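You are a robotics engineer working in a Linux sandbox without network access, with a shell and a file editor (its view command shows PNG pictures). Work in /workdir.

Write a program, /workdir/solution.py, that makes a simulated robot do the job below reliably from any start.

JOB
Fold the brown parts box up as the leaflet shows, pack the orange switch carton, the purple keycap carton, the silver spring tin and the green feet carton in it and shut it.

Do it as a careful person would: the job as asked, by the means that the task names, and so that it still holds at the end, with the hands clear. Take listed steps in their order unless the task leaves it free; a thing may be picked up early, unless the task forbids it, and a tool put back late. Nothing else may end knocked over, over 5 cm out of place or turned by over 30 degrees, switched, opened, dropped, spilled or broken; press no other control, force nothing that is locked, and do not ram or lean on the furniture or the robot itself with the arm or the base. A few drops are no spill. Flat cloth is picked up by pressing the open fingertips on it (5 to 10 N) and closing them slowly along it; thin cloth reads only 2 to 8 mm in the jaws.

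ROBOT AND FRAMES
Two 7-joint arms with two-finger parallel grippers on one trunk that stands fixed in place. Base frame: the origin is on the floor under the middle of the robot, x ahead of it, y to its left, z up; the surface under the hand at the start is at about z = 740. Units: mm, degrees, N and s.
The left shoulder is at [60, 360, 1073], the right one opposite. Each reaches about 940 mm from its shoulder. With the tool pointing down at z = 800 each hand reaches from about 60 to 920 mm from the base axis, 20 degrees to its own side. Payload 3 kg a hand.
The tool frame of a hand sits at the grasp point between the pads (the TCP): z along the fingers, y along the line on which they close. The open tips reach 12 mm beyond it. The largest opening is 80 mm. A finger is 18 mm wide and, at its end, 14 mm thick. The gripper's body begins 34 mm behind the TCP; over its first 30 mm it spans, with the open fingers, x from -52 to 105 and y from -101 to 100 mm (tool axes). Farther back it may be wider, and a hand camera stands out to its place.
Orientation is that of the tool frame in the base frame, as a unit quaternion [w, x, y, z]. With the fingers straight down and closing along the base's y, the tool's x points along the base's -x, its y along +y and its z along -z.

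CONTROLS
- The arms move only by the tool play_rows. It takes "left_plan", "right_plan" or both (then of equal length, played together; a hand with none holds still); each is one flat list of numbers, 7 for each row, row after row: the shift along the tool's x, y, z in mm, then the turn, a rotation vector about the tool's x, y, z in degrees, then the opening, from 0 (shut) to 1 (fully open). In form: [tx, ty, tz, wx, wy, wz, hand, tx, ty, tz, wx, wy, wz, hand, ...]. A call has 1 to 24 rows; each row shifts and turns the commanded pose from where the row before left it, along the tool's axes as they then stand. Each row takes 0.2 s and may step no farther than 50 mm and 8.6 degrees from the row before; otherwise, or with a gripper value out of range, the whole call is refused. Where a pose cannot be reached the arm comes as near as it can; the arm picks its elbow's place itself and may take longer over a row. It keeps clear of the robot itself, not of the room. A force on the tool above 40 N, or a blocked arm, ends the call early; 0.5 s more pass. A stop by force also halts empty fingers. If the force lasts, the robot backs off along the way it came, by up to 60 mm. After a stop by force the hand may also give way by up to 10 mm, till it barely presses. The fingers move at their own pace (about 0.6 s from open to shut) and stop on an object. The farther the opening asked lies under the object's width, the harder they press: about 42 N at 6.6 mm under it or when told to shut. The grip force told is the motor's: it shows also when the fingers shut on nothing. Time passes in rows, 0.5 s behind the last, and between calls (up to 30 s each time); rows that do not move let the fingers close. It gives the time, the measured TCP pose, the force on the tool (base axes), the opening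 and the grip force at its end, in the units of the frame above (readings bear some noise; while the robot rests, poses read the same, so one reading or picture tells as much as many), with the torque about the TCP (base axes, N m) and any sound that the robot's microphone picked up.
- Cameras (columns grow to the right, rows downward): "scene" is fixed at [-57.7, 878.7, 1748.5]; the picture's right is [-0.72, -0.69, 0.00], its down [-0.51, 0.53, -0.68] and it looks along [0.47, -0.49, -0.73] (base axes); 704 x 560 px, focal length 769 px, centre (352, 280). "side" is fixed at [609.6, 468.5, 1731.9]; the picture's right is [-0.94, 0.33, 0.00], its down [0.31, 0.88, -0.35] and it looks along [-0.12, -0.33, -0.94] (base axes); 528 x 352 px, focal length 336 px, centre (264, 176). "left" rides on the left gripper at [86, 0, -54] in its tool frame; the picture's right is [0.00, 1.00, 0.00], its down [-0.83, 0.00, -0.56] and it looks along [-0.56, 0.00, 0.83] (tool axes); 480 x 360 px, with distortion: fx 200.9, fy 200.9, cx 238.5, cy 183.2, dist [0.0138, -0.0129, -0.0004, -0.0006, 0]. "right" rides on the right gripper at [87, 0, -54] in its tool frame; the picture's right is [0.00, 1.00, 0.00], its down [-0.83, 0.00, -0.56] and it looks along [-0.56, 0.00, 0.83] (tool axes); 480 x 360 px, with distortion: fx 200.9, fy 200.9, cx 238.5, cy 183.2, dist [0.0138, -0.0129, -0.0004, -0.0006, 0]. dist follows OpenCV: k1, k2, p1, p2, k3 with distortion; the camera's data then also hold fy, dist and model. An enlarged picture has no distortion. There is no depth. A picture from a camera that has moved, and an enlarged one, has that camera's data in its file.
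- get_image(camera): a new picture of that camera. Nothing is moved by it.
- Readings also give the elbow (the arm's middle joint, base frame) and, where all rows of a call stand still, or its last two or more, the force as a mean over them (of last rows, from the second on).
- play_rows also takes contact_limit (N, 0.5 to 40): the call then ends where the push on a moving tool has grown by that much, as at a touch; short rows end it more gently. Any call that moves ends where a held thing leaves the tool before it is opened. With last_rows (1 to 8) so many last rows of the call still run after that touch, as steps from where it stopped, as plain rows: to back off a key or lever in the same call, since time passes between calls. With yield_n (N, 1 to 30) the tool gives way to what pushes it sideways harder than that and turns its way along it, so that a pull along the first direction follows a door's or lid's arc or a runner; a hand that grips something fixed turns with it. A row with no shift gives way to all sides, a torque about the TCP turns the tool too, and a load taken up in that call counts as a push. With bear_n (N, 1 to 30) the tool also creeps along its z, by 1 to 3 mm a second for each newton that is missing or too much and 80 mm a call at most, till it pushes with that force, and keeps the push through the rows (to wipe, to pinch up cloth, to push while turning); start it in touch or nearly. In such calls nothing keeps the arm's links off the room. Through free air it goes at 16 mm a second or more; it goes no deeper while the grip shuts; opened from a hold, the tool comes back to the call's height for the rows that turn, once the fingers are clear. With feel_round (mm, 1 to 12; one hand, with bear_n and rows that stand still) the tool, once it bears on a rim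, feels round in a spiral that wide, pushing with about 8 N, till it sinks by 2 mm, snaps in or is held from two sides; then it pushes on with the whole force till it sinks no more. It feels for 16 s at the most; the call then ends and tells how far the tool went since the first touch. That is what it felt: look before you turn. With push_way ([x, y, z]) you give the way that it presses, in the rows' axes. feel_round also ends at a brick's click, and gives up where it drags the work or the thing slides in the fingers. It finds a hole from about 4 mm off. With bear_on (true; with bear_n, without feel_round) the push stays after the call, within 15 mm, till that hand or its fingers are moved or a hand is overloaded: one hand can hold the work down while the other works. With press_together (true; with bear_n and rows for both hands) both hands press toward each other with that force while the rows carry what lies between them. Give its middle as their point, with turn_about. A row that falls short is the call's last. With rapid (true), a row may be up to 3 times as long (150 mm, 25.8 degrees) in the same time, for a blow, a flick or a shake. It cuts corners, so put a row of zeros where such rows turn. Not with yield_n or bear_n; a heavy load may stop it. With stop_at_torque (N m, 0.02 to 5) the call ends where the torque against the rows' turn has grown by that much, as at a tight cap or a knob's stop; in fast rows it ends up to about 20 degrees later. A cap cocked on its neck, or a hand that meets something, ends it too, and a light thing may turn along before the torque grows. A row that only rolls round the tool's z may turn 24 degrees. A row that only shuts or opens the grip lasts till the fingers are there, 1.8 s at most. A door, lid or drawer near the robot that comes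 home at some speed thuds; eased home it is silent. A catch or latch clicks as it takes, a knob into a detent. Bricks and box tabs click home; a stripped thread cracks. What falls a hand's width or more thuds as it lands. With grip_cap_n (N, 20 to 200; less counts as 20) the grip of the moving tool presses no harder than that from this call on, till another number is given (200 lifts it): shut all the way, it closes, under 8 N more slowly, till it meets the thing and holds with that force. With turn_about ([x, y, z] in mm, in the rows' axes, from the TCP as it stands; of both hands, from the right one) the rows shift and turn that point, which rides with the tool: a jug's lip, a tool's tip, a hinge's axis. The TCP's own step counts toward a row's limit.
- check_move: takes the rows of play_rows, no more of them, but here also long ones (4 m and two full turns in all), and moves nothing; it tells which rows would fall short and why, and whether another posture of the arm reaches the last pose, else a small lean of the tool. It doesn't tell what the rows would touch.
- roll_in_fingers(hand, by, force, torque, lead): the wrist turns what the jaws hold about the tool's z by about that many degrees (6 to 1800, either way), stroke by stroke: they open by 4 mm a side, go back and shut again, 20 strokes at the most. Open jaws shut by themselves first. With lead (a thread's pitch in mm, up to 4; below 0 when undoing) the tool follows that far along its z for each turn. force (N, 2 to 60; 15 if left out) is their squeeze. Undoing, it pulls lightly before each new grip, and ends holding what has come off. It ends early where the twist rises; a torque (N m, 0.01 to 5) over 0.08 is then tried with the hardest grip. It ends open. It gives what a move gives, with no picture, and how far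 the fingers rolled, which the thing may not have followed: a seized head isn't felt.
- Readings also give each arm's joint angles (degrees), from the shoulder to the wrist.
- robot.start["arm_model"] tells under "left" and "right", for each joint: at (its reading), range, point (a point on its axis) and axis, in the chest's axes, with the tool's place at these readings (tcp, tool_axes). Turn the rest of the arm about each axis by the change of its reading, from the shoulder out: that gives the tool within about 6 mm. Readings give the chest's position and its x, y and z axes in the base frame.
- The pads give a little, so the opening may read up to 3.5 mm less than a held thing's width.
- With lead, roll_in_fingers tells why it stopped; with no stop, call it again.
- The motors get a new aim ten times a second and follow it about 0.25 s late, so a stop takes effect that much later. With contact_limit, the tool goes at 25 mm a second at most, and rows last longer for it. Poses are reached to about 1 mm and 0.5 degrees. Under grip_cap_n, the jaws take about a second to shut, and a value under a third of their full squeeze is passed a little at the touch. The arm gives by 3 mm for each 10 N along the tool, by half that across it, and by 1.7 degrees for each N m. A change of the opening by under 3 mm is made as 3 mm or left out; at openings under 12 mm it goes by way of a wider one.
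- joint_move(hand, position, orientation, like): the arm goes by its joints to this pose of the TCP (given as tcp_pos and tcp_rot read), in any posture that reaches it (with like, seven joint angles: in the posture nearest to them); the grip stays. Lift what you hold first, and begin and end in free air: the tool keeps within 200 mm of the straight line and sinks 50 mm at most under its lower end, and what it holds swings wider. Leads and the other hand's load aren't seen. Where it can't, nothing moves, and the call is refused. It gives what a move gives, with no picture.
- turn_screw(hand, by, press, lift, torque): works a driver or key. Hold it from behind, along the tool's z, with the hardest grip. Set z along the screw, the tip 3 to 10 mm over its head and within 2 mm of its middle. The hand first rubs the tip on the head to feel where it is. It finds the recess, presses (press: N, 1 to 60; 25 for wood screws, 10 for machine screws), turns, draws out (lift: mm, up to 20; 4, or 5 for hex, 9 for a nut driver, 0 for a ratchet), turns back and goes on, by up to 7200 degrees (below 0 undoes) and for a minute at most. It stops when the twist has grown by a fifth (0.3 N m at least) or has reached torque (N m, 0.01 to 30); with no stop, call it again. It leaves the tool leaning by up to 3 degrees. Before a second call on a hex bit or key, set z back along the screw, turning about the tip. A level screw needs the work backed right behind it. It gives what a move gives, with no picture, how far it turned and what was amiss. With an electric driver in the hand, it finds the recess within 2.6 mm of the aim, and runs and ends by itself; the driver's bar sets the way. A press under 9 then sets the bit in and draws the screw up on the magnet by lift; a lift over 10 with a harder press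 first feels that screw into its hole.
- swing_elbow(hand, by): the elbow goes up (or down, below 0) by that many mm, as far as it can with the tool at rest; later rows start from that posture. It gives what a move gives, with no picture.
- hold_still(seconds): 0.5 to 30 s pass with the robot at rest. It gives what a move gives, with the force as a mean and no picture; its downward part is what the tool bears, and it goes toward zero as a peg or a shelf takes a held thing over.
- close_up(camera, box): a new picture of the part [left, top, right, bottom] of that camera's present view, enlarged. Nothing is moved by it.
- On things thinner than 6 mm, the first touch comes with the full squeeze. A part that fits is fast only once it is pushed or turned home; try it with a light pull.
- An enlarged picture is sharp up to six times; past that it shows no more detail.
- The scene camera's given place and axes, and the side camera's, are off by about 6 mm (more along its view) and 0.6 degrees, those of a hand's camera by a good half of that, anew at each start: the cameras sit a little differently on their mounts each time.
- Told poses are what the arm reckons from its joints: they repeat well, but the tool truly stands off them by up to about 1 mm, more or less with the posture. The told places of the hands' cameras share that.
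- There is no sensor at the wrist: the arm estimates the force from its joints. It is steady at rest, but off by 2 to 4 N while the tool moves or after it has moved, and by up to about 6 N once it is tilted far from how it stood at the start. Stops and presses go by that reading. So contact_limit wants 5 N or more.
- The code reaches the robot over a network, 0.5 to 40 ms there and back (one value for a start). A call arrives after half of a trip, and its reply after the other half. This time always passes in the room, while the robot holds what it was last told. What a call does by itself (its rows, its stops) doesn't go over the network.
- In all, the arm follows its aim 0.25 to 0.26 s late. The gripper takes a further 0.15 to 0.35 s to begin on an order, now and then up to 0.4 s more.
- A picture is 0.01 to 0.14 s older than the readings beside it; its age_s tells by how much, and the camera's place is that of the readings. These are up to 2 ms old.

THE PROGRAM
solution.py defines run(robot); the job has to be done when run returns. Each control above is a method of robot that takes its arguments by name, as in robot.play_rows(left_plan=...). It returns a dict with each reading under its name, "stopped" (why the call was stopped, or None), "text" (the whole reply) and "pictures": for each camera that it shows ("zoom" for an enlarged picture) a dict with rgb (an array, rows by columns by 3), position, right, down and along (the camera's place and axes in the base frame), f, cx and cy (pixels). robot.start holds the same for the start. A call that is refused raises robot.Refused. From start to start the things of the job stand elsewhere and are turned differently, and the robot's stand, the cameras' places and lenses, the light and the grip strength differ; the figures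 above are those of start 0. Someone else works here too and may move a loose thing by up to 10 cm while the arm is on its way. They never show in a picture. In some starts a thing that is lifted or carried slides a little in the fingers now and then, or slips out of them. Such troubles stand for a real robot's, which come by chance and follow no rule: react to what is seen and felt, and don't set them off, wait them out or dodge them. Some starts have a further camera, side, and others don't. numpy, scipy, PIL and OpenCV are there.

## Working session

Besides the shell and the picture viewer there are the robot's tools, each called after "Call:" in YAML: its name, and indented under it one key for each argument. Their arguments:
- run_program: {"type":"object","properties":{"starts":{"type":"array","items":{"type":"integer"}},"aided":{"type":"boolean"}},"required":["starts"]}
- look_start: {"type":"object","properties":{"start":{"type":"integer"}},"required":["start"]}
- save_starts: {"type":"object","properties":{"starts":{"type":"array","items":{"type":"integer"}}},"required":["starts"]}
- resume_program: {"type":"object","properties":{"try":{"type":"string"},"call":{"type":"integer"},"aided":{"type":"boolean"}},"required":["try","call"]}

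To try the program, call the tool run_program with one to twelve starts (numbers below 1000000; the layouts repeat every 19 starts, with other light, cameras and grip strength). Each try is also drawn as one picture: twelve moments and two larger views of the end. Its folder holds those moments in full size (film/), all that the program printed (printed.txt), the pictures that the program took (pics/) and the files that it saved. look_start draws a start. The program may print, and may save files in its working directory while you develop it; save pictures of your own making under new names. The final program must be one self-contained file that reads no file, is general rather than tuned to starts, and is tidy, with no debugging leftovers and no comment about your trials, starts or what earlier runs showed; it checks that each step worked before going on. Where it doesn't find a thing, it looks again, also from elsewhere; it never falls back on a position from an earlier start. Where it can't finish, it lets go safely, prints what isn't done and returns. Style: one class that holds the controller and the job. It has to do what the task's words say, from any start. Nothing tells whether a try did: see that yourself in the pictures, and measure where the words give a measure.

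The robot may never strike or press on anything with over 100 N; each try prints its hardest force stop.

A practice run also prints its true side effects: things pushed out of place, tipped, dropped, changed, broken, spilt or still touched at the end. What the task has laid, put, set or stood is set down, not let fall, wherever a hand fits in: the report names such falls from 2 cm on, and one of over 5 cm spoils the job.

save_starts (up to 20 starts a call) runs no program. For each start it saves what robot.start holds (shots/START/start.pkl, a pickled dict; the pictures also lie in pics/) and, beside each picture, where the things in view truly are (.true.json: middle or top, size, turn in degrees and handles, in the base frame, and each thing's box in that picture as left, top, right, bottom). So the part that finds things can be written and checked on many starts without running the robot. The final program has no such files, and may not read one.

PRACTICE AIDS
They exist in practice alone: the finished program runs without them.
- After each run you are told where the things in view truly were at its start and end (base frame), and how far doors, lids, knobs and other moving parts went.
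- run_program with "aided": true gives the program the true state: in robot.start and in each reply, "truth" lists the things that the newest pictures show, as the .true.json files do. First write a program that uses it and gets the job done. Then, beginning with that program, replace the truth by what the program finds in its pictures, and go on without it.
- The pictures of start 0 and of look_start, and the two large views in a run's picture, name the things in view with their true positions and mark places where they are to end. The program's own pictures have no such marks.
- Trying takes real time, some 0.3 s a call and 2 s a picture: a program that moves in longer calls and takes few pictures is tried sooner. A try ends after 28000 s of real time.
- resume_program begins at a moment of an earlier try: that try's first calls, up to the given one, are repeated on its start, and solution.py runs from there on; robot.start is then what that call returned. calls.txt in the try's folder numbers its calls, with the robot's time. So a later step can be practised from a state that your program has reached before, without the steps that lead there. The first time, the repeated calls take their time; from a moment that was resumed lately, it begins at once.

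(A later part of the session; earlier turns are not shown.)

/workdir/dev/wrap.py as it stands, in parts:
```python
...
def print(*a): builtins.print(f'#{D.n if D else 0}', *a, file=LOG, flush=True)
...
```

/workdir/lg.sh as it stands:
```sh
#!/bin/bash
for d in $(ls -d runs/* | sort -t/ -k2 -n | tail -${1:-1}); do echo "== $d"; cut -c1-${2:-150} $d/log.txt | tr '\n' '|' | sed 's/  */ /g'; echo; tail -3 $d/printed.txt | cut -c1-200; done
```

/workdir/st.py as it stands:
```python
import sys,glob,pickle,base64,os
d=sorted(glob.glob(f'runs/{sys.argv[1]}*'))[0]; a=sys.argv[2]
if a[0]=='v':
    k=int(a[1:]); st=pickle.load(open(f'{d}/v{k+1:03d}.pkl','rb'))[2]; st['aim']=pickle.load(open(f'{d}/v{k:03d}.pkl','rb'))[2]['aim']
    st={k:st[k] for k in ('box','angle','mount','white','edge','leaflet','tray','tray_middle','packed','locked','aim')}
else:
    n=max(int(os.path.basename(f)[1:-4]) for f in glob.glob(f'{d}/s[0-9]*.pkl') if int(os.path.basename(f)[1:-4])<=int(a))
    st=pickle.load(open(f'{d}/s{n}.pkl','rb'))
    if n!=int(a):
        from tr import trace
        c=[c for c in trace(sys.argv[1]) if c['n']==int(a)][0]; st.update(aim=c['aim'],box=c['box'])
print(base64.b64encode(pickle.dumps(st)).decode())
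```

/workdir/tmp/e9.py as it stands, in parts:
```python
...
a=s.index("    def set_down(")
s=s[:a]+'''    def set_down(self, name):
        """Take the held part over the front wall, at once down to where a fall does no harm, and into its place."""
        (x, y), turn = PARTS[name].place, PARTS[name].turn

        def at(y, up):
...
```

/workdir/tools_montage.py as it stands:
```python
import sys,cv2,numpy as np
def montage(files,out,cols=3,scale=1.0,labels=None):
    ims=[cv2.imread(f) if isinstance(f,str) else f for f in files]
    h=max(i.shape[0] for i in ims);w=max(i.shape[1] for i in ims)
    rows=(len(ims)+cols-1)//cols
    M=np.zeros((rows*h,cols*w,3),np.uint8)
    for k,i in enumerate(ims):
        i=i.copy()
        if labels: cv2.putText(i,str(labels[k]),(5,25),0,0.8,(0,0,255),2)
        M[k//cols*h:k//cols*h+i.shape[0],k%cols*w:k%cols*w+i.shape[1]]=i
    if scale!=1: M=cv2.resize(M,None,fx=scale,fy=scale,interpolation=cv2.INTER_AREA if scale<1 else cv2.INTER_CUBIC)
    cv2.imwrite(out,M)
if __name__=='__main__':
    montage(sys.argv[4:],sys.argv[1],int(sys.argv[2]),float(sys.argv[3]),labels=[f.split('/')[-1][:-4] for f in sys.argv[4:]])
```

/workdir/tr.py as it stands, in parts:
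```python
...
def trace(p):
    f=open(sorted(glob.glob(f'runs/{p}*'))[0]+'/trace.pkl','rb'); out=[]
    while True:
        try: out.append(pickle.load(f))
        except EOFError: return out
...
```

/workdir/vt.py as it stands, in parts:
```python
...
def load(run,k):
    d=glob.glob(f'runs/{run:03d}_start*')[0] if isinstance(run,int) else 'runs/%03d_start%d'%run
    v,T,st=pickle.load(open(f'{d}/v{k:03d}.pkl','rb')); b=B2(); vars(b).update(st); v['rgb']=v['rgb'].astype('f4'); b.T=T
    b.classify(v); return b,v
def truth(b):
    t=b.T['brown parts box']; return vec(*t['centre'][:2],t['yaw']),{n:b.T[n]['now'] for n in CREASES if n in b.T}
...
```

```bash
cd /workdir; for s in 135 193 164; do echo == $s; grep -n -i "stopped\|KEY\|: " runs/097_start$s/log.txt | cut -c1-200; done; cat dev/wrap.py
```

```text
== 135
12:#264 KEY [('stops so far', '1, the hardest at 45 N')]
13:#264 lock the front wall: stopped in row 4 (right hand): the force on the tool passed its limit at 45 N (the readings are from after the stop); the commanded pose is now the measured one
16:#286 lock the front wall: stopped in row 1 (right hand): the force on the tool passed its limit at 43 N (the readings are from after the stop); the commanded pose is now the measured one
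== 193
24:#455 pack the silver spring tin: the silver spring tin has moved
25:#477 pack the silver spring tin: the fingers cannot get round the silver spring tin
28:#505 pack the silver spring tin: the silver spring tin first had to be laid out flat
== 164
28:#485 pack the green feet carton: stopped in row 19 (right hand): the held thing left the tool; the commanded pose is now the measured one


# ---- development wrapper
import builtins, pickle, sys, traceback
np.set_printoptions(precision=1, suppress=True, linewidth=200)
LOG = open('log.txt', 'w'); TRACE = open('trace.pkl', 'wb')
def print(*a): builtins.print(f'#{D.n if D else 0}', *a, file=LOG, flush=True)
D = None
def short(n): return ''.join(w[0] for w in n.split()) if ' ' in n else n
class Dev(BoxPacker):
    keys = (); n = 0; k = 0; carrying = None; step = ''
    def pick(s, name):
        s.carrying = None; r = super().pick(name); s.carrying = name; return r
    def achieve(s, what, *a, **k):
        s.step = what; super().achieve(what, *a, **k)
    def call(s, control, **a):
        s.n += 1; r = super().call(control, **a)
        if r.get('heard'): print('HEARD', r['heard'])
        odd = [k for k in r if k not in s.robot.start and k not in ('heard', 'truth', 'stopped') and k not in s.keys and control != 'check_move']
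        odd = [k for k in odd if 'joints allow' not in k and 'stopped in' not in k and 'mean' not in k and k != 'taken']
        if odd: s.keys = (*s.keys, *odd); print('KEY', [(k, str(r[k])[:150]) for k in odd])
        f = sys._getframe(1); who = []
        while f: who.append(f.f_code.co_name); f = f.f_back
        pickle.dump(dict(n=s.n, control=control, args=a, who=[w for w in who if w not in ('call', 'play', 'move', 'nudge', 'travel')][:3], aim=dict(s.aim), box=s.box,
                         reply={k: v for k, v in r.items() if k not in ('pictures', 'truth', 'text')}, text=r['text'][:1500] if control != 'get_image' else ''), TRACE); TRACE.flush()
        if control == 'get_image':
            for t in r.get('truth', []):
                name = t['name'].replace('brown parts box ', ''); old = s.T.get(name)
                if old and 'now' not in t and 'brown' not in t['name'] and np.linalg.norm(vec(*t['centre']) - old['centre']) > 12 and (t['name'] != s.carrying or t.get('tilt', 0) % 180 > 3) and t['name'] not in s.packed: print('MOVED', name[:6], vec(*old['centre']), vec(*t['centre']), t.get('yaw'), t.get('tilt'))
                s.T[name] = t
        return r
    def true_box(s):
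        b = s.T.get('brown parts box')
        if not b: return vec(0, 0, 0), {}
        return vec(*b['centre'][:2], b['yaw']), {n: s.T[n]['now'] for n in CREASES if n in s.T}
    def photograph(s, hand):
        v = super().photograph(hand); s.k += 1; s.last_k = s.k
        keep = {k: (v[k].round().astype('u1') if k == 'rgb' else v[k]) for k in ('hand', 'K', 'eye', 'axes', 'rgb', 'hidden')}
        pickle.dump((keep, s.T, s.state()), open(f'v{s.k:03d}.pkl', 'wb'))
        return v
    def state(s): return {k: v for k, v in vars(s).items() if k not in ('robot', 'readings', 'T', 'tried')}
    def report(s, t):
        b, a = s.true_box(); e = s.box - b; e[2] = wrap(e[2])
        ch = [f"{short(n)}={a[n]:.0f}" + (f"/{s.angle[n]:.0f}" if abs(a[n] - s.angle[n]) > 5 else '') for n in a if abs(a[n] - s.shown.get(n, 0)) > 6 or abs(a[n] - s.angle[n]) > 10]
        s.shown = {**s.shown, **a}
        odd = np.abs(e).max() > 3 or s.tal[0] < .8 * s.tal[1]
        if odd or ch or not s.step.startswith('pack'): print(f"v{s.k} {short(s.step or t)} {s.box.round().astype(int).tolist()}".replace(', ', ','), f'ERR {e} {s.tal}' if odd else '', *ch)
    def fit_box(s, *a, **k):
        r = super().fit_box(*a, **k); s.tal = r[2]; s.fitted = r[0]; return r
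    def survey(s):
        super().survey(); s.report('survey'); pickle.dump({k: getattr(s, k) for k in KEEP}, open(f's{s.n}.pkl', 'wb')); print('table', s.edge, s.leaflet, s.tray, s.tray_middle)
    def inspect(s, *a):
        super().inspect(*a); s.report('insp')
        pickle.dump({k: getattr(s, k) for k in KEEP}, open(f's{s.n}.pkl', 'wb'))
    def approach(s, hand, *a, **k):
        u = s.untouched; s.fitted = s.box
        try: super().approach(hand, *a, **k)
        finally:
            d = s.fitted - s.box if u else 0
            if u and (s.tal[0] < .6 * s.tal[1] or np.linalg.norm(d) > 2.7): print('  appr', hand[0], f'v{s.k}', d, s.tal)
    def pinch(s, hand, *a, **k):
        try: super().pinch(hand, *a, **k)
        finally:
            if VERB: print('  pinch', hand[0], s.width(hand), s.lag(hand))
    def lift_edge(s, r):
        print('  lift', r.worker[0], short(r.name), *r[2:]) if len(s.tried) < 2 or [t.name for t in s.tried].count(r.name) > 1 or r.worker not in r.name else 0; super().lift_edge(r)
    def play(s, ways, *a, **k):
        super().play(ways, *a, **k)
        for h in ways:
            if VERB > 1:
                T = {x['name'].replace('brown parts box ', ''): x for c in CAMS for x in s.robot.get_image(camera=c).get('truth', [])}
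                b = T.get('brown parts box')
                print(h[0], s.to_box(s.aim[h])[0] + TIP * s.to_box(s.aim[h])[1][:, 2], 'lag', s.lag(h), s.width(h), *[f"{short(n)}={T[n]['now']:.1f}" for n in WATCH if n in T], tabpos(T), *([vec(*b['centre'], b['yaw'], b['tilt']).astype(int)] if b and BOX else []))
            p, R, _ = s.measured(h); e = np.linalg.norm(rotvec(R.T @ s.aim[h][1])); d = p - s.aim[h][0]
            if e > 2.5 or np.linalg.norm(d[:2]) > 7 or not -5 < d[2] < 14: print('  OFF', h[0], sys._getframe(2).f_code.co_name, d, f'{e:.1f}')
KEEP = ('box', 'angle', 'mount', 'white', 'edge', 'leaflet', 'tray', 'tray_middle', 'packed', 'locked', 'aim')
def tabpos(T):
    if not all(n in T and n in WATCH for n in ('front wall', 'wall top', 'inner wall')): return ''
    a = np.cumsum([T[n]['now'] for n in ('front wall', 'wall top', 'inner wall')])
    return 'tab %.2f %.2f' % tuple(vec(-61.5, 1.5) + sum(l * circle(180 - x) for l, x in zip((49.3, 6.7, 48.3), a)))
BOX = 0; VERB = 0; CAMS = (); WATCH = ()
def verb(watch=(), cams=('right',)): globals().update(VERB=2, WATCH=watch, CAMS=cams if watch else ())
def start(robot, state=None):
    global D
    D = Dev(robot); D.T = {}; D.shown = {}; D.tal = (1, 1)
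    if state: vars(D).update(pickle.loads(__import__('base64').b64decode(state))); D.tried = []
    return D
def peek(d, t=''):
    r = d.robot.get_image(camera='scene'); T = {x['name'].replace('brown parts box ', ''): x for x in r.get('truth', [])}
    b = T.get('brown parts box', {})
    print('PEEK', t, b.get('centre'), b.get('yaw'), b.get('tilt'), *[f"{short(n)}={T[n]['now']:.0f}" for n in ('back wall', 'lid', 'lid flap', 'left lid wing', 'right lid wing') if n in T])

def true_part(s, name):
    t = s.T.get(name)
    return vec(*t['centre'][:2], t['yaw'] + (0 if name[0] == 'o' else 90), t['foot_top_z'][0]), t.get('tilt')
def fit_part(s, views, name, place):
    r = BoxPacker.fit_part(s, views, name, place)
    if name in s.T and not getattr(s, 'quiet', 0):
        t, tilt = true_part(s, name); e = (vec(*place) if r is None else r) - t; e[2] = wrap(2 * e[2]) / 2 * (name[0] != 's')
        if r is None or np.abs(e).max() > 2.5 or tilt % 180: print(f'  part {name[:3]} v{s.k}', 'NONE' if r is None else '', e, *s.part_quality, f'tilt {tilt}' if tilt else '')
    return r
Dev.fit_part = fit_part

def named(letter): return next(n for n in PARTS if n[0] == letter)
def drop(d, letter, where, height, lean=0, toward=0, shots=(), turn=None):
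    """pick a part and let it fall at where(part's place)"""
    name = named(letter); d.untouched = False; d.stand_aside('left'); g = d.pick(name); d.carrying = None
    xy = np.asarray(where(g[0][:2]), float)[:2]; az = d.wrist('right', g)[0]
    if lean > 55:
        d.nudge('right', opening=d.width('right') + 12); d.play({'right': [(g[0] + 2 * Z, tool(az, az, 20), d.aim['right'][2])]}); d.nudge('right', opening=0)
    az = az if turn is None else turn; pose = vec(*xy, TABLE + height), tool(az, az + toward, lean), 0
    d.travel({'right': pose}, 110); d.play({'right': [pose]}, 20); d.nudge('right', opening=OPEN); d.nudge('right', -50 * pose[1][:, 2]); d.rise('right', 150)
    for c in shots:
        d.travel({'right': (vec(xy[0] + 20, xy[1] - 15, TABLE + 210) + 70 * heading(c), tool(c), OPEN)}, 130); d.photograph('right')
    if not shots: d.photograph('right')
    t = d.T[name]; print('DROP', letter, f'v{d.k}', t['centre'], t['yaw'], t['tilt'])
def at_part(d, letter, off): return lambda p: vec(*d.T[named(letter)]['centre'][:2]) + off
S4 = (360, 270, 180, 90)
def search_upset(s, views, name, near):
    r = BoxPacker.search_upset(s, views, name, near); t = s.T[name]
    print(f'  upset {name[:3]} v{s.k}', *([r[0] - t['centre'], 'tilt %.0f/%d' % (np.degrees(np.arccos(abs(r[1][2, 2]))), t['tilt'])] if r else ['NONE']), int(s.part_quality[0]))
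    return r
def best_grip(s, name, *a):
    s.quiet = True; g = BoxPacker.best_grip(s, name, *a); s.quiet = False; print('  grip', round(s.wrist('right', g)[0]), g[2], 'z', round(g[0][2] - 752)); return g
def search_part(s, views, name, near):
    q = getattr(s, 'quiet', 0); s.quiet = True; r = BoxPacker.search_part(s, views, name, near); s.quiet = q
    if not q and name in s.T:
        t, tilt = true_part(s, name)
        if r is None or tilt % 180 or np.abs((r - t)[[0, 1, 3]]).max() > 3: print(f'  flat {name[:3]} v{s.k}', 'NONE' if r is None else (r - t)[[0, 1, 3]], f'tilt {tilt}')
    return r
Dev.search_upset = search_upset; Dev.best_grip = best_grip; Dev.search_part = search_part
def packed(d, letter):
    name = named(letter); d.packed.discard(name); d.seen[name] = d.measured('right')[0]; d.missed = []
    try: d.achieve('pack ' + letter, lambda: d.is_packed(name), partial(d.pack, name), 6)
    except Impasse as e: print('IMPASSE', e)
    t = d.T[name]; print('END', letter, d.to_box((vec(*t['centre']), np.eye(3), 0))[0], t['tilt'])
```

```bash
cd /workdir; python3 tr.py 097_start90 186 241 | cut -c1-160; echo; python3 tr.py 097_start19 209 250 | cut -c1-140 | grep -v "settle\|look"
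```

```text
#186 settle joint_move
#187 settle joint_move
#188 hover r15 [99 12 77] lag[-0.5 -0.6 0.3] w47.6 F[1 1 0]
#191 pinch r3 [97 0 26] lag[0.4 -0.3 -0.1] w47.6 F[-2 1 -0]
#192 pinch r1 [97 0 26] lag[0.5 -0.1 0.2] w2.7 F[-1 1 0]
#193 start_front_wall r12 [97 -51 67] lag[-0.4 -0.5 1.6] w2.7 F[1 -0 2]
#194 wait hold_still
#195 start_front_wall r12 [97 0 26] lag[-1.1 1 3.6] w2.7 F[-1 -1 5]
#196 unpinch r1 [97 0 26] lag[-1 1 3.5] w39.8 F[-2 0 -1]
#197 unpinch r1 [99 14 64] lag[-0.4 0.3 -0.3] w39.8 F[-0 1 -1]
#198 rise r1 [99 14 77] lag[-0.1 0.2 0.3] w39.8 F[-1 1 -1]
#199 look l16 [-187 43 218] lag[-0.1 0.1 0] w79.9 F[-0 1 -1] r16 [187 47 218] lag[-0.3 0.1 -0.1] w79.6 F[-2 1 -2]
#202 look l1 [-187 43 218] lag[-0.1 -0.5 -0.1] w79.9 F[-1 1 -1] r1 [187 47 218] lag[0.1 0.8 -0.1] w79.6 F[-2 0 -2]
#205 look l1 [-186 26 218] lag[0.1 -0.2 0] w79.9 F[-2 2 0] r1 [188 30 218] lag[-0.1 0.2 0.3] w79.6 F[-0 1 -1]
#208 settle joint_move
#209 settle joint_move
#210 hover l16 [-98 28 78] lag[-0.4 0.2 -0.5] w47.9 F[-2 1 0]
#213 pinch l3 [-97 10 26] lag[-0 -0.2 -0.8] w47.9 F[-2 0 1]
#214 pinch l1 [-97 10 26] lag[-0.1 -0.2 0.1] w2.7 F[-2 1 1]
#215 pinch l2 [-97 10 23] lag[-0 -0.2 3.1] w2.7 F[-3 -2 10]
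#216 hover r8 [50 -202 77] lag[0.3 -0 -0.4] w47.6 F[-1 1 0]
#217 lock_front_wall r3 [50 -182 22] lag[0.4 -0.3 -0.5] w47.6 F[-1 -1 -0]
#218 lock_front_wall r24 [50 -122 77] lag[0.1 -0.8 0.1] w47.3 F[-2 -2 -3]
#219 lock_front_wall r24 [50 -55 64] lag[0.9 -0.8 1.2] w47.3 F[2 -5 2]
#220 lock_front_wall r19 [50 -51 16] lag[-0.9 2.3 3.9] w27.9 F[-3 4 5]
#221 press_tabs r6 [50 -53 9] lag[-0.5 1.3 2.2] w25.5 F[-3 4 5]
#222 press_tabs r5 [50 -54 6] lag[-0.5 1.8 4.9] w23.5 F[-2 3 9]
#223 press_tabs r5 [50 -58 4] lag[-0.5 3.6 7] w19.7 F[-1 5 11]
#224 wait hold_still
#225 press_tabs r6 [50 -53 9] lag[0.1 0.1 0.8] w24.8 F[-1 1 -1]
#226 press_tabs r5 [50 -54 6] lag[0.4 0.7 2.6] w22.8 F[-2 3 0] stopped:stopped in row 3 (right hand): the held thing left the tool; the comma
#227 press_tabs r2 [50 -54 6] lag[-0.1 -0.1 0.7] w22.1 F[-1 3 2]
#228 press_tabs r5 [50 -58 4] lag[-0.6 0.8 2.5] w19.4 F[-2 6 5]
#229 wait hold_still
#230 press_tabs r6 [50 -53 9] lag[0.6 -0.1 -0.1] w25.8 F[0 1 0]
#231 press_tabs r5 [50 -54 6] lag[-0.3 0 1] w21.4 F[-0 2 3]
#232 press_tabs r5 [50 -58 4] lag[-0.3 1.3 2.5] w18.7 F[-0 6 3]
#233 wait hold_still
#234 lock_front_wall r9 [50 -59 49] lag[0.1 0.1 0.4] w79.9 F[-0 1 -2]
#235 unpinch l1 [-97 10 26] lag[-0.5 1.3 3] w2.7 F[-2 -1 -1]
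#236 unpinch l1 [-97 10 26] lag[-0.5 1.3 3] w39.8 F[-2 -1 -1]
#237 unpinch l1 [-99 30 61] lag[-1.1 1.3 3.1] w39.8 F[-1 -0 1]
#238 rise l1 [-99 30 78] lag[-0.5 1.3 2.7] w39.8 F[-2 0 1]
#239 hover l16 [-187 43 218] lag[0.3 -0.4 0.2] w79.9 F[-1 1 -0]
#240 rise r1 [50 -59 77] lag[0.3 -0.2 -1] w79.9 F[-1 1 -1]
#241 look l6 [-187 43 218] lag[0.2 -0.1 0] w79.9 F[-1 1 1] r6 [187 47 218] lag[-0.4 0.2 -0.4] w79.9 F[-2 0 -2]

#209 pinch l3 [-97 10 26] lag[0.2 0.5 0] w47.5 F[0 0 2]
#210 pinch l1 [-97 10 26] lag[0.3 0.5 0.3] w2.7 F[0 -0 1]
#211 pinch l2 [-97 10 23] lag[0.2 0.7 3.1] w2.7 F[-0 -3 10]
#212 hover r8 [50 -202 77] lag[0.2 -0.5 0.3] w47.5 F[-0 -1 -0]
#213 lock_front_wall r3 [50 -182 22] lag[0.4 -0.6 -0.2] w47.5 F[-1 -1 -0]
#214 lock_front_wall r24 [50 -122 77] lag[0.2 0.4 -0.2] w47.5 F[-2 -2 -2]
#215 lock_front_wall r24 [50 -55 64] lag[1 -0.6 1.4] w47.0 F[3 -6 1]
#216 lock_front_wall r19 [50 -51 16] lag[-0.5 1.7 3.9] w25.9 F[1 3 4]
#217 press_tabs r6 [50 -53 9] lag[0.2 1.9 2.3] w25.7 F[-2 2 3]
#218 press_tabs r5 [50 -54 6] lag[-0.5 2.2 4.7] w23.5 F[0 2 7]
#219 press_tabs r5 [50 -58 4] lag[-0.1 1.3 6] w8.9 F[2 -1 10]
#220 wait hold_still
#221 press_tabs r1 [50 -58 4] lag[-0.1 1.1 6] w9.2 F[-1 0 0]
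#222 press_tabs r2 [50 -58 2] lag[-0.4 1.3 5.6] w9.5 F[1 0 8]
#223 press_tabs r2 [50 -58 0] lag[-0.9 1.3 7.1] w9.5 F[1 -1 12]
#224 press_tabs r2 [50 -58 -2] lag[-0.9 1.3 8.9] w9.5 F[3 -2 15] heard:click, click
#225 press_tabs r2 [50 -58 -4] lag[-0.9 1.3 10.9] w9.5 F[4 -4 19]
#226 press_tabs r2 [50 -58 -6] lag[-1.1 1.4 12.8] w9.5 F[5 -4 22]
#227 press_tabs r2 [50 -58 -8] lag[-1.2 1.4 14.6] w9.5 F[8 -6 28]
#228 lock_front_wall r6 [50 -58 14] lag[-0.3 0.7 1.2] w28.4 F[-1 1 -0]
#229 unpinch l1 [-97 10 26] lag[-0.1 0.8 -0.1] w2.7 F[0 -0 2]
#230 unpinch l1 [-97 10 26] lag[-0.1 0.8 -0.1] w39.7 F[0 0 0]
#231 unpinch l1 [-99 30 61] lag[-0.1 0.6 0.2] w39.7 F[1 0 -1]
#232 rise l1 [-99 30 78] lag[-0.1 0.4 0.1] w39.7 F[-1 1 -0]
#233 hover l16 [-187 44 218] lag[0.5 0.9 0.2] w79.7 F[1 1 -2]
#234 rise r2 [50 -58 76] lag[0.2 0.3 0.5] w28.4 F[-2 1 0]
#240 stand_aside l5 [-383 -45 218] lag[-0.4 -0.2 0.1] w79.7 F[0 1 -2]
#241 hover r6 [0 -58 76] lag[0.2 0.4 0] w48.1 F[-1 1 0]
#244 pinch r3 [0 -58 27] lag[-0.3 0.3 0] w48.1 F[0 1 -0]
#245 pinch r1 [0 -58 27] lag[-0.2 0.3 0.2] w9.2 F[0 1 -0]
#246 slide r24 [18 -88 30] lag[0.7 -1 0.1] w9.2 F[-0 -0 -0]
#247 slide r7 [24 -97 30] lag[0.1 -0.2 0.1] w9.2 F[-0 -1 -1]
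#248 unpinch r1 [-0 -58 27] lag[-0 -0.5 0.3] w9.2 F[-2 0 -0]
#249 unpinch r1 [-0 -58 27] lag[-0 -0.7 0.3] w40.2 F[-1 -0 -0]
#250 unpinch r1 [-0 -58 67] lag[-0 -0.7 0.3] w40.2 F[-1 1 -0]
```

```bash
cd /workdir; ./lg.sh 097 200 2>/dev/null | grep -i "==\|stfw\|ltfw\|HEARD\|lock" | cut -c1-170; cat vt.py
```

```text
== runs/025_start4
== runs/026_start4
== runs/027_start4
== runs/028_start4
== runs/029_start4
== runs/030_start4
== runs/031_start4
== runs/032_start4
== runs/033_start4
== runs/034_start4
== runs/035_start4
== runs/036_start4
== runs/037_start4
== runs/038_start4
== runs/039_start4
== runs/040_start4
 #1 EX {"right joints allow a turn about the tool's z of": [190.0, -210.0]}| #2 EX {'taken': ''}|#2 in4 ANG [494.0, 197.0, 741.0] -90.0 0 bw=0 fw=90 iw=107 lbe=85 lfe=90 
== runs/041_start4
#2 down ANG [494.0, 196.0, 741.0] -90.0 0 bw=0 fw=88 iw=74 wt=86| [-1.2 0.3 3.6] 27.7 0.8 [0.4 2.1 0.2]|#4 down2 ANG [493.0, 196.0, 741.0] -90.0 0 bw=0 fw=89 iw=77 wt=86|
== runs/042_start4
== runs/043_start4
== runs/044_start4
== runs/045_start4
== runs/046_start4
== runs/047_start4
== runs/048_start4
== runs/049_start4
== runs/050_start4
== runs/051_start4
== runs/052_start4
== runs/053_start4
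== runs/054_start4
== runs/055_start4
== runs/056_start4
== runs/057_start4
== runs/058_start4
== runs/059_start4
== runs/060_start4
== runs/061_start4
== runs/062_start4
== runs/063_start4
== runs/064_start4
#15 t18 v8 survey box [554.7 133.5 -78.3] err [ 0.7 -0.5 -0.3] |#15 table 295.0 870.0 -75 mount [1.2 0.8 3.7 0.4 0.2 0.1] [-1.7 0.9 -0.8 0.3 -0.1 0.4]|#23 lift left left 
== runs/065_start4
== runs/066_start4
== runs/067_start4
== runs/068_start0
== runs/068_start1
#15 v8 survey [487,186,45] ERR [-0.2 -1.7 0.9] |#15 table 295.0 850.0 -50.0 [ 490. -160.]|#19 appr l v10 [ 0.3 1.5 -0.1] [183 246]|#22 lift r ls 270|#52 v12 ras [488,187,
== runs/068_start15
#15 v8 survey [455,41,-15] ERR [-1.1 -0.8 -0.4] |#15 table 245.0 785.0 -100.0 [ 515. -265.]|#19 appr r v10 [ 1.5 -0.9 0.1] [326 329]|#22 lift l ls 90|#30 OFF l lift_edge 
== runs/068_start9
#15 v8 survey [468,263,-133] ERR [-1.7 0.7 -0. ] |#15 table 240.0 815.0 -55.0 [ 460. -200.]|#22 lift r rs 90|#52 v12 ras [471,264,-133] rs=80|#69 v16 stbip [488,199,-89] 
== runs/069_start9
#1 l [-98.4 27.5 77.6] lag [-1.1 0.1 -0.7] 47.7 fw=30 wt=1 iw=1 lfe=84 [488 199 742 -88 0]|#2 l [-97.4 10. 26.5] lag [-0.4 -0.3 -0.6] 47.7 fw=30 wt=1 iw=1 lfe=84 [488 199
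== runs/070_start9
#1 l [-98.4 27.5 77.6] lag [0.1 0.1 0.4] 47.7 fw=30 wt=1 iw=1 [488 199 742 -88 0]|#2 l [-97.4 10. 26.5] lag [-0.2 0.6 0.3] 47.7 fw=30 wt=1 iw=1 [488 199 742 -88 0]|#3 l [
== runs/071_start9
== runs/072_start9
== runs/073_start9
== runs/074_start9
#1 r [ 50. -58. 4.] lag [-0.3 0.1 3.7] 8.9 fw=89.9 wt=71.4 iw=108.8 ls=88.4 rs=88.4 tab -55.32 4.65|#2 l [-97.4 10. 26.5] lag [-1. 0.3 1.5] 2.6 fw=90.0 wt=71.7 iw=108.5 l
== runs/075_start9
== runs/076_start9
== runs/077_start9
#1 r [ 50. -58. 9.] lag [ 0.4 0.1 -0.5] 8.9 fw=89.9 wt=71.5 iw=108.7 tab -55.32 4.64|#1 F [-1.2 3.8 0.3]|#2 r [ 50. -58. 9.] lag [ 0.2 -1.1 -0.2] 31.8 fw=89.8 wt=69.8 iw=
== runs/078_start15
== runs/079_start15
== runs/080_start15
== runs/081_start1
== runs/082_start1
#1 l [-98.4 27.5 77.6] lag [ 0.4 -0.2 -0.5] 47.6 fw=51.7 wt=50.8 iw=62.8 tab -43.89 58.99|#2 KEY [('taken', '')]|#4 l [-97.4 10. 26.5] lag [-0.3 -0.2 -0.2] 47.6 fw=51.7 w
== runs/083_start0
#15 v8 survey [546,275,-4] |#15 table 240.0 770.0 -20.0 [ 485. -120.]|#17 KEY [('left hand out of reach, approached as far as the arm can', 'row 5 (row 5: the arm would m
== runs/083_start10
#15 v8 survey [512,193,0] |#15 table 245.0 770.0 -100.0 [ 415. -225.]|#23 lift r ls 270|#57 v12 ras [514,193,-1] ls=81|#61 appr l v14 [ 1. -3.1 0. ] [379 421]|#74 v16 stb
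== runs/083_start2
== runs/083_start3
#15 v8 survey [557,256,-7] |#15 table 245.0 775.0 -85.0 [ 405. -195.]|#17 KEY [('left hand out of reach, approached as far as the arm can', 'row 7 (row 7: the arm would m
== runs/083_start5
== runs/083_start9
#15 v8 survey [468,262,-133] |#15 table 245.0 820.0 -55.0 [ 455. -200.]|#23 lift r rs 90|#58 v12 ras [470,264,-133] rs=82|#75 v16 stbip [489,200,-90] |#116 v20 rtls [491,
== runs/084_start0
== runs/085_start0
== runs/086_start0
#1 r [ 50. -58. 4.] lag [-0.4 1.7 5.9] 9.2 fw=89.9 wt=71.8 iw=108.4 tab -55.31 4.60|#2 [ 0. 0.5 -1. ] 9.7|#3 r [ 49.6 -56.3 6.9] lag [-0.2 0. 1.3] 9.5 fw=89.7 wt=77.8 iw=
== runs/087_start2
== runs/088_start2
== runs/089_start2
== runs/090_start11
#15 v8 survey [491,318,23] |#15 table 295.0 880.0 -45.0 [ 535. -165.]|#25 lift l rs 90 60 0|#58 v12 ras [491,320,24] rs=0/82|#75 v16 stbip [489,200,-89] rs=82|#118 v20 rt
== runs/090_start12
#15 v8 survey [596,181,-14] |#15 table 295.0 840.0 -65.0 [ 515. -165.]|#25 lift l rs 90 60 0|#28 KEY [('the left forearm leant on something, up to 7 N', '')]|#29 KEY [('t
== runs/090_start13
#15 v8 survey [463,282,-44] |#15 table 245.0 812.5 -45.0 [ 425. -185.]|#34 lift r rs 270 60 35|#67 v12 ras [463,282,-43] rs=81|#84 v16 stbip [491,199,-91] |#127 v20 rtls 
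== runs/090_start18
#15 v8 survey [545,266,168] |#15 table 295.0 880.0 -65.0 [ 415. -210.]|#25 lift l ls 270 60 0|#59 v12 ras [545,267,169] ls=0/82|#76 v16 stbip [489,200,269] ls=82|#120 v20
== runs/090_start2
#15 v8 survey [543,262,-35] |#15 table 345.0 935.0 -25.0 [ 570. -140.]|#33 lift l rs 90 60 0|#37 KEY [('the left forearm leant on something, up to 13 N', '')]|#37 OFF l l
== runs/090_start5
#15 v8 survey [641,201,-47] |#15 table 395.0 975.0 -100.0 [ 660. -225.]|#26 lift l ls 270 -60 0|#60 v12 ras [644,200,-48] ls=81|#77 v16 stbip [571,200,-90] |#121 v20 rtrs
== runs/090_start6
#15 v8 survey [582,240,57] |#15 table 395.0 975.0 -65.0 [ 700. -200.]|#25 lift l rs 90 60 0|#58 v12 ras [583,241,57] rs=81|#75 v16 stbip [569,199,-89] |#118 v20 rtls [572
== runs/090_start8
#15 v8 survey [524,262,-41] |#15 table 292.5 900.0 -60.0 [ 500. -165.]|#31 lift r rs 270 60 0|#64 v12 ras [524,262,-41] rs=82|#81 v16 stbip [490,200,-90] |#124 v20 rtls [
== runs/091_start12
== runs/092_start12
== runs/093_start12
== runs/094_start12
== runs/095_start12
== runs/096_start2
== runs/097_start111
#18 v8 survey [434,204,-81] |#18 table 245.0 780.0 10 [ 485. -100.]|#28 lift r rs 270 -60 -35|#61 v12 ras [436,205,-81] rs=82|#78 v16 stbip [490,200,-90] |#121 v20 rtls [
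== runs/097_start131
#18 v8 survey [485,248,44] |#18 table 245.0 785.0 -50 [ 455. -155.]|#28 lift l rs 90 60 35|#61 v12 ras [486,249,45] rs=82|#78 v16 stbip [490,198,-89] |#121 v20 rtls [491,
== runs/097_start135
#18 v8 survey [544,262,-35] |#18 table 345.0 940.0 -25 [ 570. -145.]|#28 lift r rs 270 -60 -35|#61 v12 ras [544,262,-35] rs=81|#78 v16 stbip [520,200,-90] |#121 v20 rtls 
== runs/097_start164
#18 v8 survey [595,181,-15] |#18 table 295.0 845.0 -65 [ 515. -160.]|#24 appr r v10 [-0.1 3.3 0.5] [171 305]|#28 lift l rs 90 60 35|#61 v12 ras [596,184,-14] rs=82|#65 ap
== runs/097_start184
#18 v8 survey [463,283,-43] |#18 table 245.0 810.0 -45 [ 420. -190.]|#28 lift r rs 270 -60 -35|#61 v12 ras [463,283,-43] rs=81|#78 v16 stbip [491,202,-91] |#84 appr r v18
== runs/097_start19
#18 v8 survey [547,276,-4] |#18 table 245.0 770.0 -15 [ 480. -120.]|#28 lift r ls 270 60 -35|#62 v12 ras [549,277,-4] ls=0/81|#80 v16 stbip [490,201,-90] ls=81|#123 v20 r
== runs/097_start193
#18 v8 survey [557,255,-7] |#18 table 250.0 770.0 -85 [ 400. -195.]|#28 lift r ls 270 60 -35|#63 v12 ras [558,256,-8] ls=0/83|#67 appr l v14 [ 0.7 -3.3 0.4] [334 448]|#80
== runs/097_start39
#18 v8 survey [487,187,44] |#18 table 295.0 855.0 -50 [ 485. -165.]|#28 lift l rs 90 60 35|#61 v12 ras [488,188,45] rs=82|#78 v16 stbip [489,199,-89] |#108 OFF r pin [ 0.
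== runs/097_start64
#18 v8 survey [554,112,-99] |#18 table 345.0 885.0 -55 [ 590. -195.]|#28 lift l ls 270 60 -35|#61 v12 ras [554,113,-99] ls=82|#78 v16 stbip [522,200,-90] |#121 v20 rtrs [
== runs/097_start90
#18 v8 survey [526,214,-62] |#18 table 295.0 855.0 15 [ 495. -100.]|#28 lift r rs 270 -60 -35|#61 v12 ras [527,214,-62] rs=81|#78 v16 stbip [491,200,-90] |#121 v20 rtls [
"""offline vision test helpers"""
import json,glob,pickle,numpy as np,cv2,time
np.set_printoptions(precision=1,suppress=True,linewidth=200)
exec(''.join(open(f).read() for f in sorted(glob.glob('src/*.py'))))
class Fake:
    class Refused(Exception): pass
    def __init__(s,st): s.start=st
    def get_image(s,camera): return s.start
def draw(b,v,solids,scale=2,cover=None):
    im=cv2.resize(v['rgb'].clip(0,255).astype('u1')[...,::-1].copy(),None,fx=scale,fy=scale,interpolation=cv2.INTER_CUBIC)
    im[cv2.resize(v['hidden'].astype('u1'),None,fx=scale,fy=scale)>0]//=2
    sp,n=b.outline(v,solids,v.get('cover',v['hidden'])); px=b.project(v,sp@np.vstack(solids)); m=b.edges(v[cover or 'plain'],px,n,3)
    for p,e in zip(px,m): cv2.circle(im,tuple(np.round(((p+.5)*scale-.5)*8).astype(int)),10,(0,255,0) if abs(e)<1.5 else (0,0,255),-1,shift=3)
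    return im
from tools_montage import montage
class B2(BoxPacker):
    def __init__(s): pass
def load(run,k):
    d=glob.glob(f'runs/{run:03d}_start*')[0] if isinstance(run,int) else 'runs/%03d_start%d'%run
    v,T,st=pickle.load(open(f'{d}/v{k:03d}.pkl','rb')); b=B2(); vars(b).update(st); v['rgb']=v['rgb'].astype('f4'); b.T=T
    b.classify(v); return b,v
def truth(b):
    t=b.T['brown parts box']; return vec(*t['centre'][:2],t['yaw']),{n:b.T[n]['now'] for n in CREASES if n in b.T}
def show(run,ks,cols=2,sc=.75,fit=True):
    ims=[]
    for k in ks:
        b,v=load(run,k)
        if fit: b.box,a,t=b.fit_box([v],(1,1,.3),(5,3,3)); b.angle.update(a)
        ims.append(draw(b,v,b.panels(b.box,b.angle)))
    montage(ims,'tmp/a.png',cols,sc,list(ks))
def crop_part(b,v,solid,sc=5,r=42):
    c=b.project(v,solid.mean(0)).round().astype(int); P=100
    a=draw(b,v,[solid],sc,'ground'); a=cv2.copyMakeBorder(a,*[P*sc]*4,0)[(c[1]+P-r)*sc:(c[1]+P+r)*sc,(c[0]+P-r)*sc:(c[0]+P+r)*sc]
    g=cv2.resize((255*v['ground']).clip(0,255).astype('u1'),None,fx=sc,fy=sc,interpolation=0); g=cv2.copyMakeBorder(g,*[P*sc]*4,0)[(c[1]+P-r)*sc:(c[1]+P+r)*sc,(c[0]+P-r)*sc:(c[0]+P+r)*sc]
    return np.hstack([a,cv2.cvtColor(g,cv2.COLOR_GRAY2BGR)])
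_fit=BoxPacker.fit
def fit(s,*a,**k):
    r=_fit(s,*a,**k); s.last_fit=r[0]; return r
BoxPacker.fit=fit
```

```bash
cd /workdir; cat > tmp/w.py <<'E'
import pickle,sys,numpy as np
def tr(run):
    f=open(f'runs/{run}/trace.pkl','rb'); out=[]
    while True:
        try: out.append(pickle.load(f))
        except EOFError: return out
if __name__=='__main__':
  for run in sys.argv[1:]:
    t=tr(run); s=''
    for i,c in enumerate(t):
        if c['control']=='hold_still' and 'press_tabs' in c['who']:
            p=t[i-1]['reply']; r=c['reply']
            s+=f" #{c['n']} w {p['right_gripper_width']}->{r['right_gripper_width']} g {r['right_grip_force']};"
        if c['reply'].get('heard'): s+=f" H{c['n']}:{c['reply']['heard']}"
    print(run,s)
E
python3 tmp/w.py $(ls runs | grep 097_); grep -h "stfw\|ltfw" runs/097_*/log.txt | cut -c1-120
```

```text
097_start111  #218 w 9.0->9.0 g 34.3; H222:click, click
097_start131  #218 w 19.4->18.9 g 22.9; #222 w 9.0->9.0 g 27.2; H227:click, click
097_start135  #234 w 19.8->19.6 g 18.3; #238 w 17.8->16.8 g 22.7; #242 w 17.6->16.6 g 18.3; #311 w 13.6->13.2 g 23.0; #315 w 9.0->9.0 g 23.0; H319:click, click
097_start164  #218 w 9.0->9.0 g 35.0; H222:click, click
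097_start184  #218 w 9.5->8.8 g 31.9; H222:click, click
097_start19  #220 w 8.9->8.9 g 34.4; H224:click, click
097_start193  #221 w 9.0->9.0 g 42.9; H225:click, click
097_start39  #218 w 9.0->9.0 g 40.6; H222:click, click
097_start64  #224 w 9.0->9.0 g 45.1; H230:click, click
097_start90  #224 w 19.7->19.4 g 18.5; #229 w 19.4->19.0 g 21.5; #233 w 18.7->18.4 g 22.4; #280 w 17.3->17.3 g 22.2; #284 w 16.7->16.3 g 21.8; #288 w 15.6->15.3 g 22.1;
#203 v32 stfw [493,203,-91]  fw=0/31
#237 v36 ltfw [492,204,-91]  fw=30/90 wt=84 iw=1/99 ls=89 rs=89
#203 v32 stfw [490,195,-87]  fw=0/30
#241 v36 ltfw [491,194,-86]  fw=28/90 wt=83 iw=96 ls=89 rs=89
#203 v32 stfw [519,205,-90]  fw=0/22
#219 v36 stfw [520,206,-90]  fw=21/31
#254 v40 ltfw [519,207,-90]  fw=30/47 wt=1/76 iw=54/30
#275 v44 ltfw [529,208,-89]  fw=51 wt=52/75 iw=54/27
#297 v48 ltfw [540,210,-88] 
#334 v52 ltfw [542,211,-88]  fw=51/90 wt=83 iw=55/99 ls=89 rs=89
#203 v32 stfw [497,203,-95]  fw=0/24
#237 v36 ltfw [497,204,-96]  fw=24/90 wt=84 iw=95 ls=89 rs=89
#203 v32 stfw [493,206,-93]  fw=0/30
#237 v36 ltfw [493,207,-94]  fw=29/90 wt=82 iw=97 ls=89 rs=89
#205 v32 stfw [493,203,-90]  fw=0/31
#239 v36 ltfw [493,204,-90]  fw=30/90 wt=83 iw=1/99 ls=89 rs=89
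#206 v32 stfw [493,200,-94]  fw=29
#240 v36 ltfw [492,200,-95]  fw=29/90 wt=82 iw=97 ls=89 rs=89
#203 v32 stfw [490,200,-89] ERR [-0.6 -0.2 -0.3] [587 768] fw=0/31
#237 v36 ltfw [491,199,-89]  fw=30/90 wt=82 iw=1/99 ls=89 rs=89
#209 v36 stfw [522,203,-89] ERR [0.  0.6 0.4] [590 775] fw=30
#244 v40 ltfw [523,202,-88]  fw=30/90 wt=81 iw=98 ls=89 rs=89
#209 v36 stfw [492,201,-91] ERR [-0.7  0.1 -0.7] [579 768] fw=0/24
#245 v40 ltfw [492,201,-91]  fw=26/47 wt=1/73 iw=52/31 ls=83
#266 v44 ltfw [502,201,-90]  fw=50 wt=52/76 iw=52/27
#300 v48 ltfw [501,200,-91]  wt=52/78 iw=58/31
#321 v52 ltfw [513,200,-90] 
```

```bash
cd /workdir; cat > tmp/s.py <<'E'
exec(open('vt.py').read())
ims=[]
for k in (31,32,39,40):
    b,v=load((97,90),k); print(k,v['hand'],{n:round(a) for n,a in truth(b)[1].items() if abs(a)>3})
    ims.append(cv2.resize(v['rgb'].astype('u1')[...,::-1].copy(),None,fx=1.5,fy=1.5))
montage(ims,'tmp/a.png',2,1,[31,32,39,40])
E
PYTHONPATH=$PYTHONPATH:. python3 tmp/s.py
```

```text
31 left {'left side': 77, 'left front ear': 84, 'left back ear': 86, 'right side': 82, 'right front ear': 85, 'right back ear': 85}
32 right {'left side': 77, 'left front ear': 84, 'left back ear': 86, 'right side': 82, 'right front ear': 85, 'right back ear': 85}
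39 left {'front wall': 26, 'inner wall': 52, 'left side': 83, 'left front ear': 85, 'left back ear': 86, 'right side': 82, 'right front ear': 86, 'right back ear': 85}
40 right {'front wall': 26, 'inner wall': 52, 'left side': 83, 'left front ear': 85, 'left back ear': 86, 'right side': 82, 'right front ear': 86, 'right back ear': 85}
```

View /workdir/tmp/a.png

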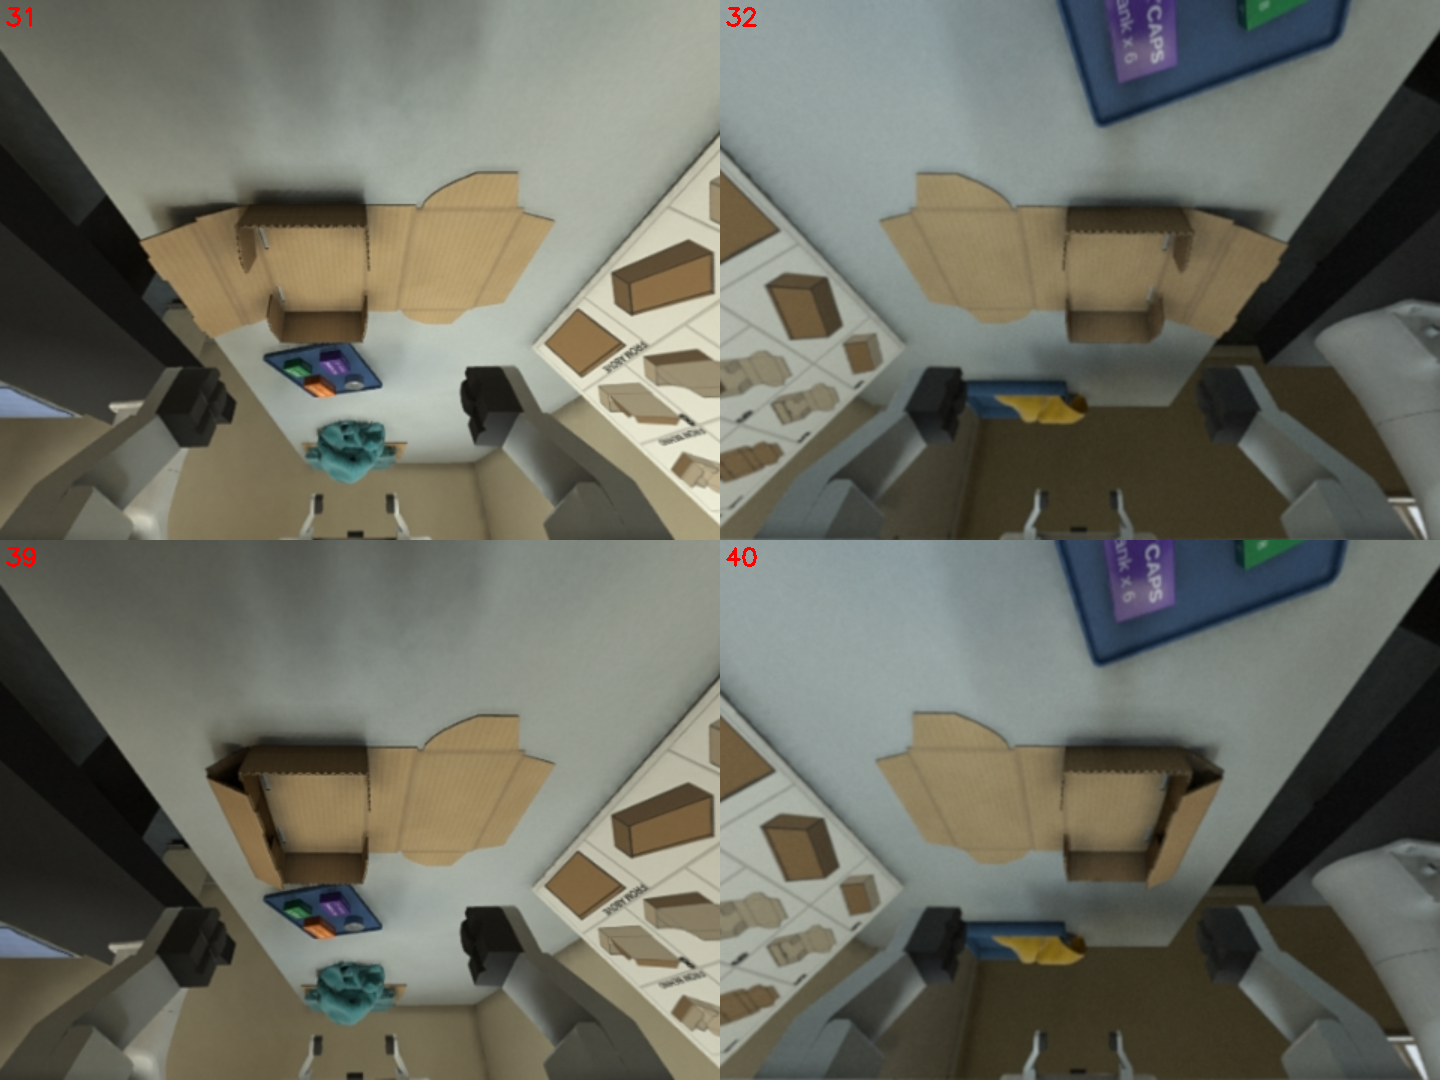

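```bash
cd /workdir; cat r.sh; ./r.sh 097_start90 219 "
d.aim['left']=d.to_base(shifted(d.on_side(-1, 88, y=10, lean=30),-3*Z)); verb(('front wall','wall top','inner wall'),('right','left'))
for t in (205,215,225,235,245): d.move('right',[d.rolling(t,89)],5,may_lose=True)
for spot in ((-40, 9, 26), (-43, 6, 22), (-58, 4, 0)): d.move('right', [d.astride(*spot)] * 4, 3, may_lose=True)
for k in range(5): d.nudge('right',2*Z,step=1,may_lose=True); print(d.readings['right_grip_force'])
"; tail -12 solution.py | cut -c1-150
```

```text
#!/bin/bash
# r.sh run call|vN "body" -> dev build resuming with saved state
cat src/*.py dev/wrap.py > solution.py; printf 'STATE = "%s"\ndef run(robot):\n    d=start(robot, STATE)\n    %s\n' "$(python3 st.py $1 $2)" "$3" >> solution.py; python3 -m py_compile solution.py
    try: d.achieve('pack ' + letter, lambda: d.is_packed(name), partial(d.pack, name), 6)
    except Impasse as e: print('IMPASSE', e)
    t = d.T[name]; print('END', letter, d.to_box((vec(*t['centre']), np.eye(3), 0))[0], t['tilt'])
STATE = "gASVyAUAAAAAAAB9lCiMA2JveJSMFm51bXB5Ll9jb3JlLm11bHRpYXJyYXmUjAxfcmVjb25zdHJ1Y3SUk5SMBW51bXB5lIwHbmRhcnJheZSTlEsAhZRDAWKUh5RSlChLAUsDhZRoBYwFZ
def run(robot):
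    d=start(robot, STATE)
    
d.aim['left']=d.to_base(shifted(d.on_side(-1, 88, y=10, lean=30),-3*Z)); verb(('front wall','wall top','inner wall'),('right','left'))
for t in (205,215,225,235,245): d.move('right',[d.rolling(t,89)],5,may_lose=True)
for spot in ((-40, 9, 26), (-43, 6, 22), (-58, 4, 0)): d.move('right', [d.astride(*spot)] * 4, 3, may_lose=True)
for k in range(5): d.nudge('right',2*Z,step=1,may_lose=True); print(d.readings['right_grip_force'])
```

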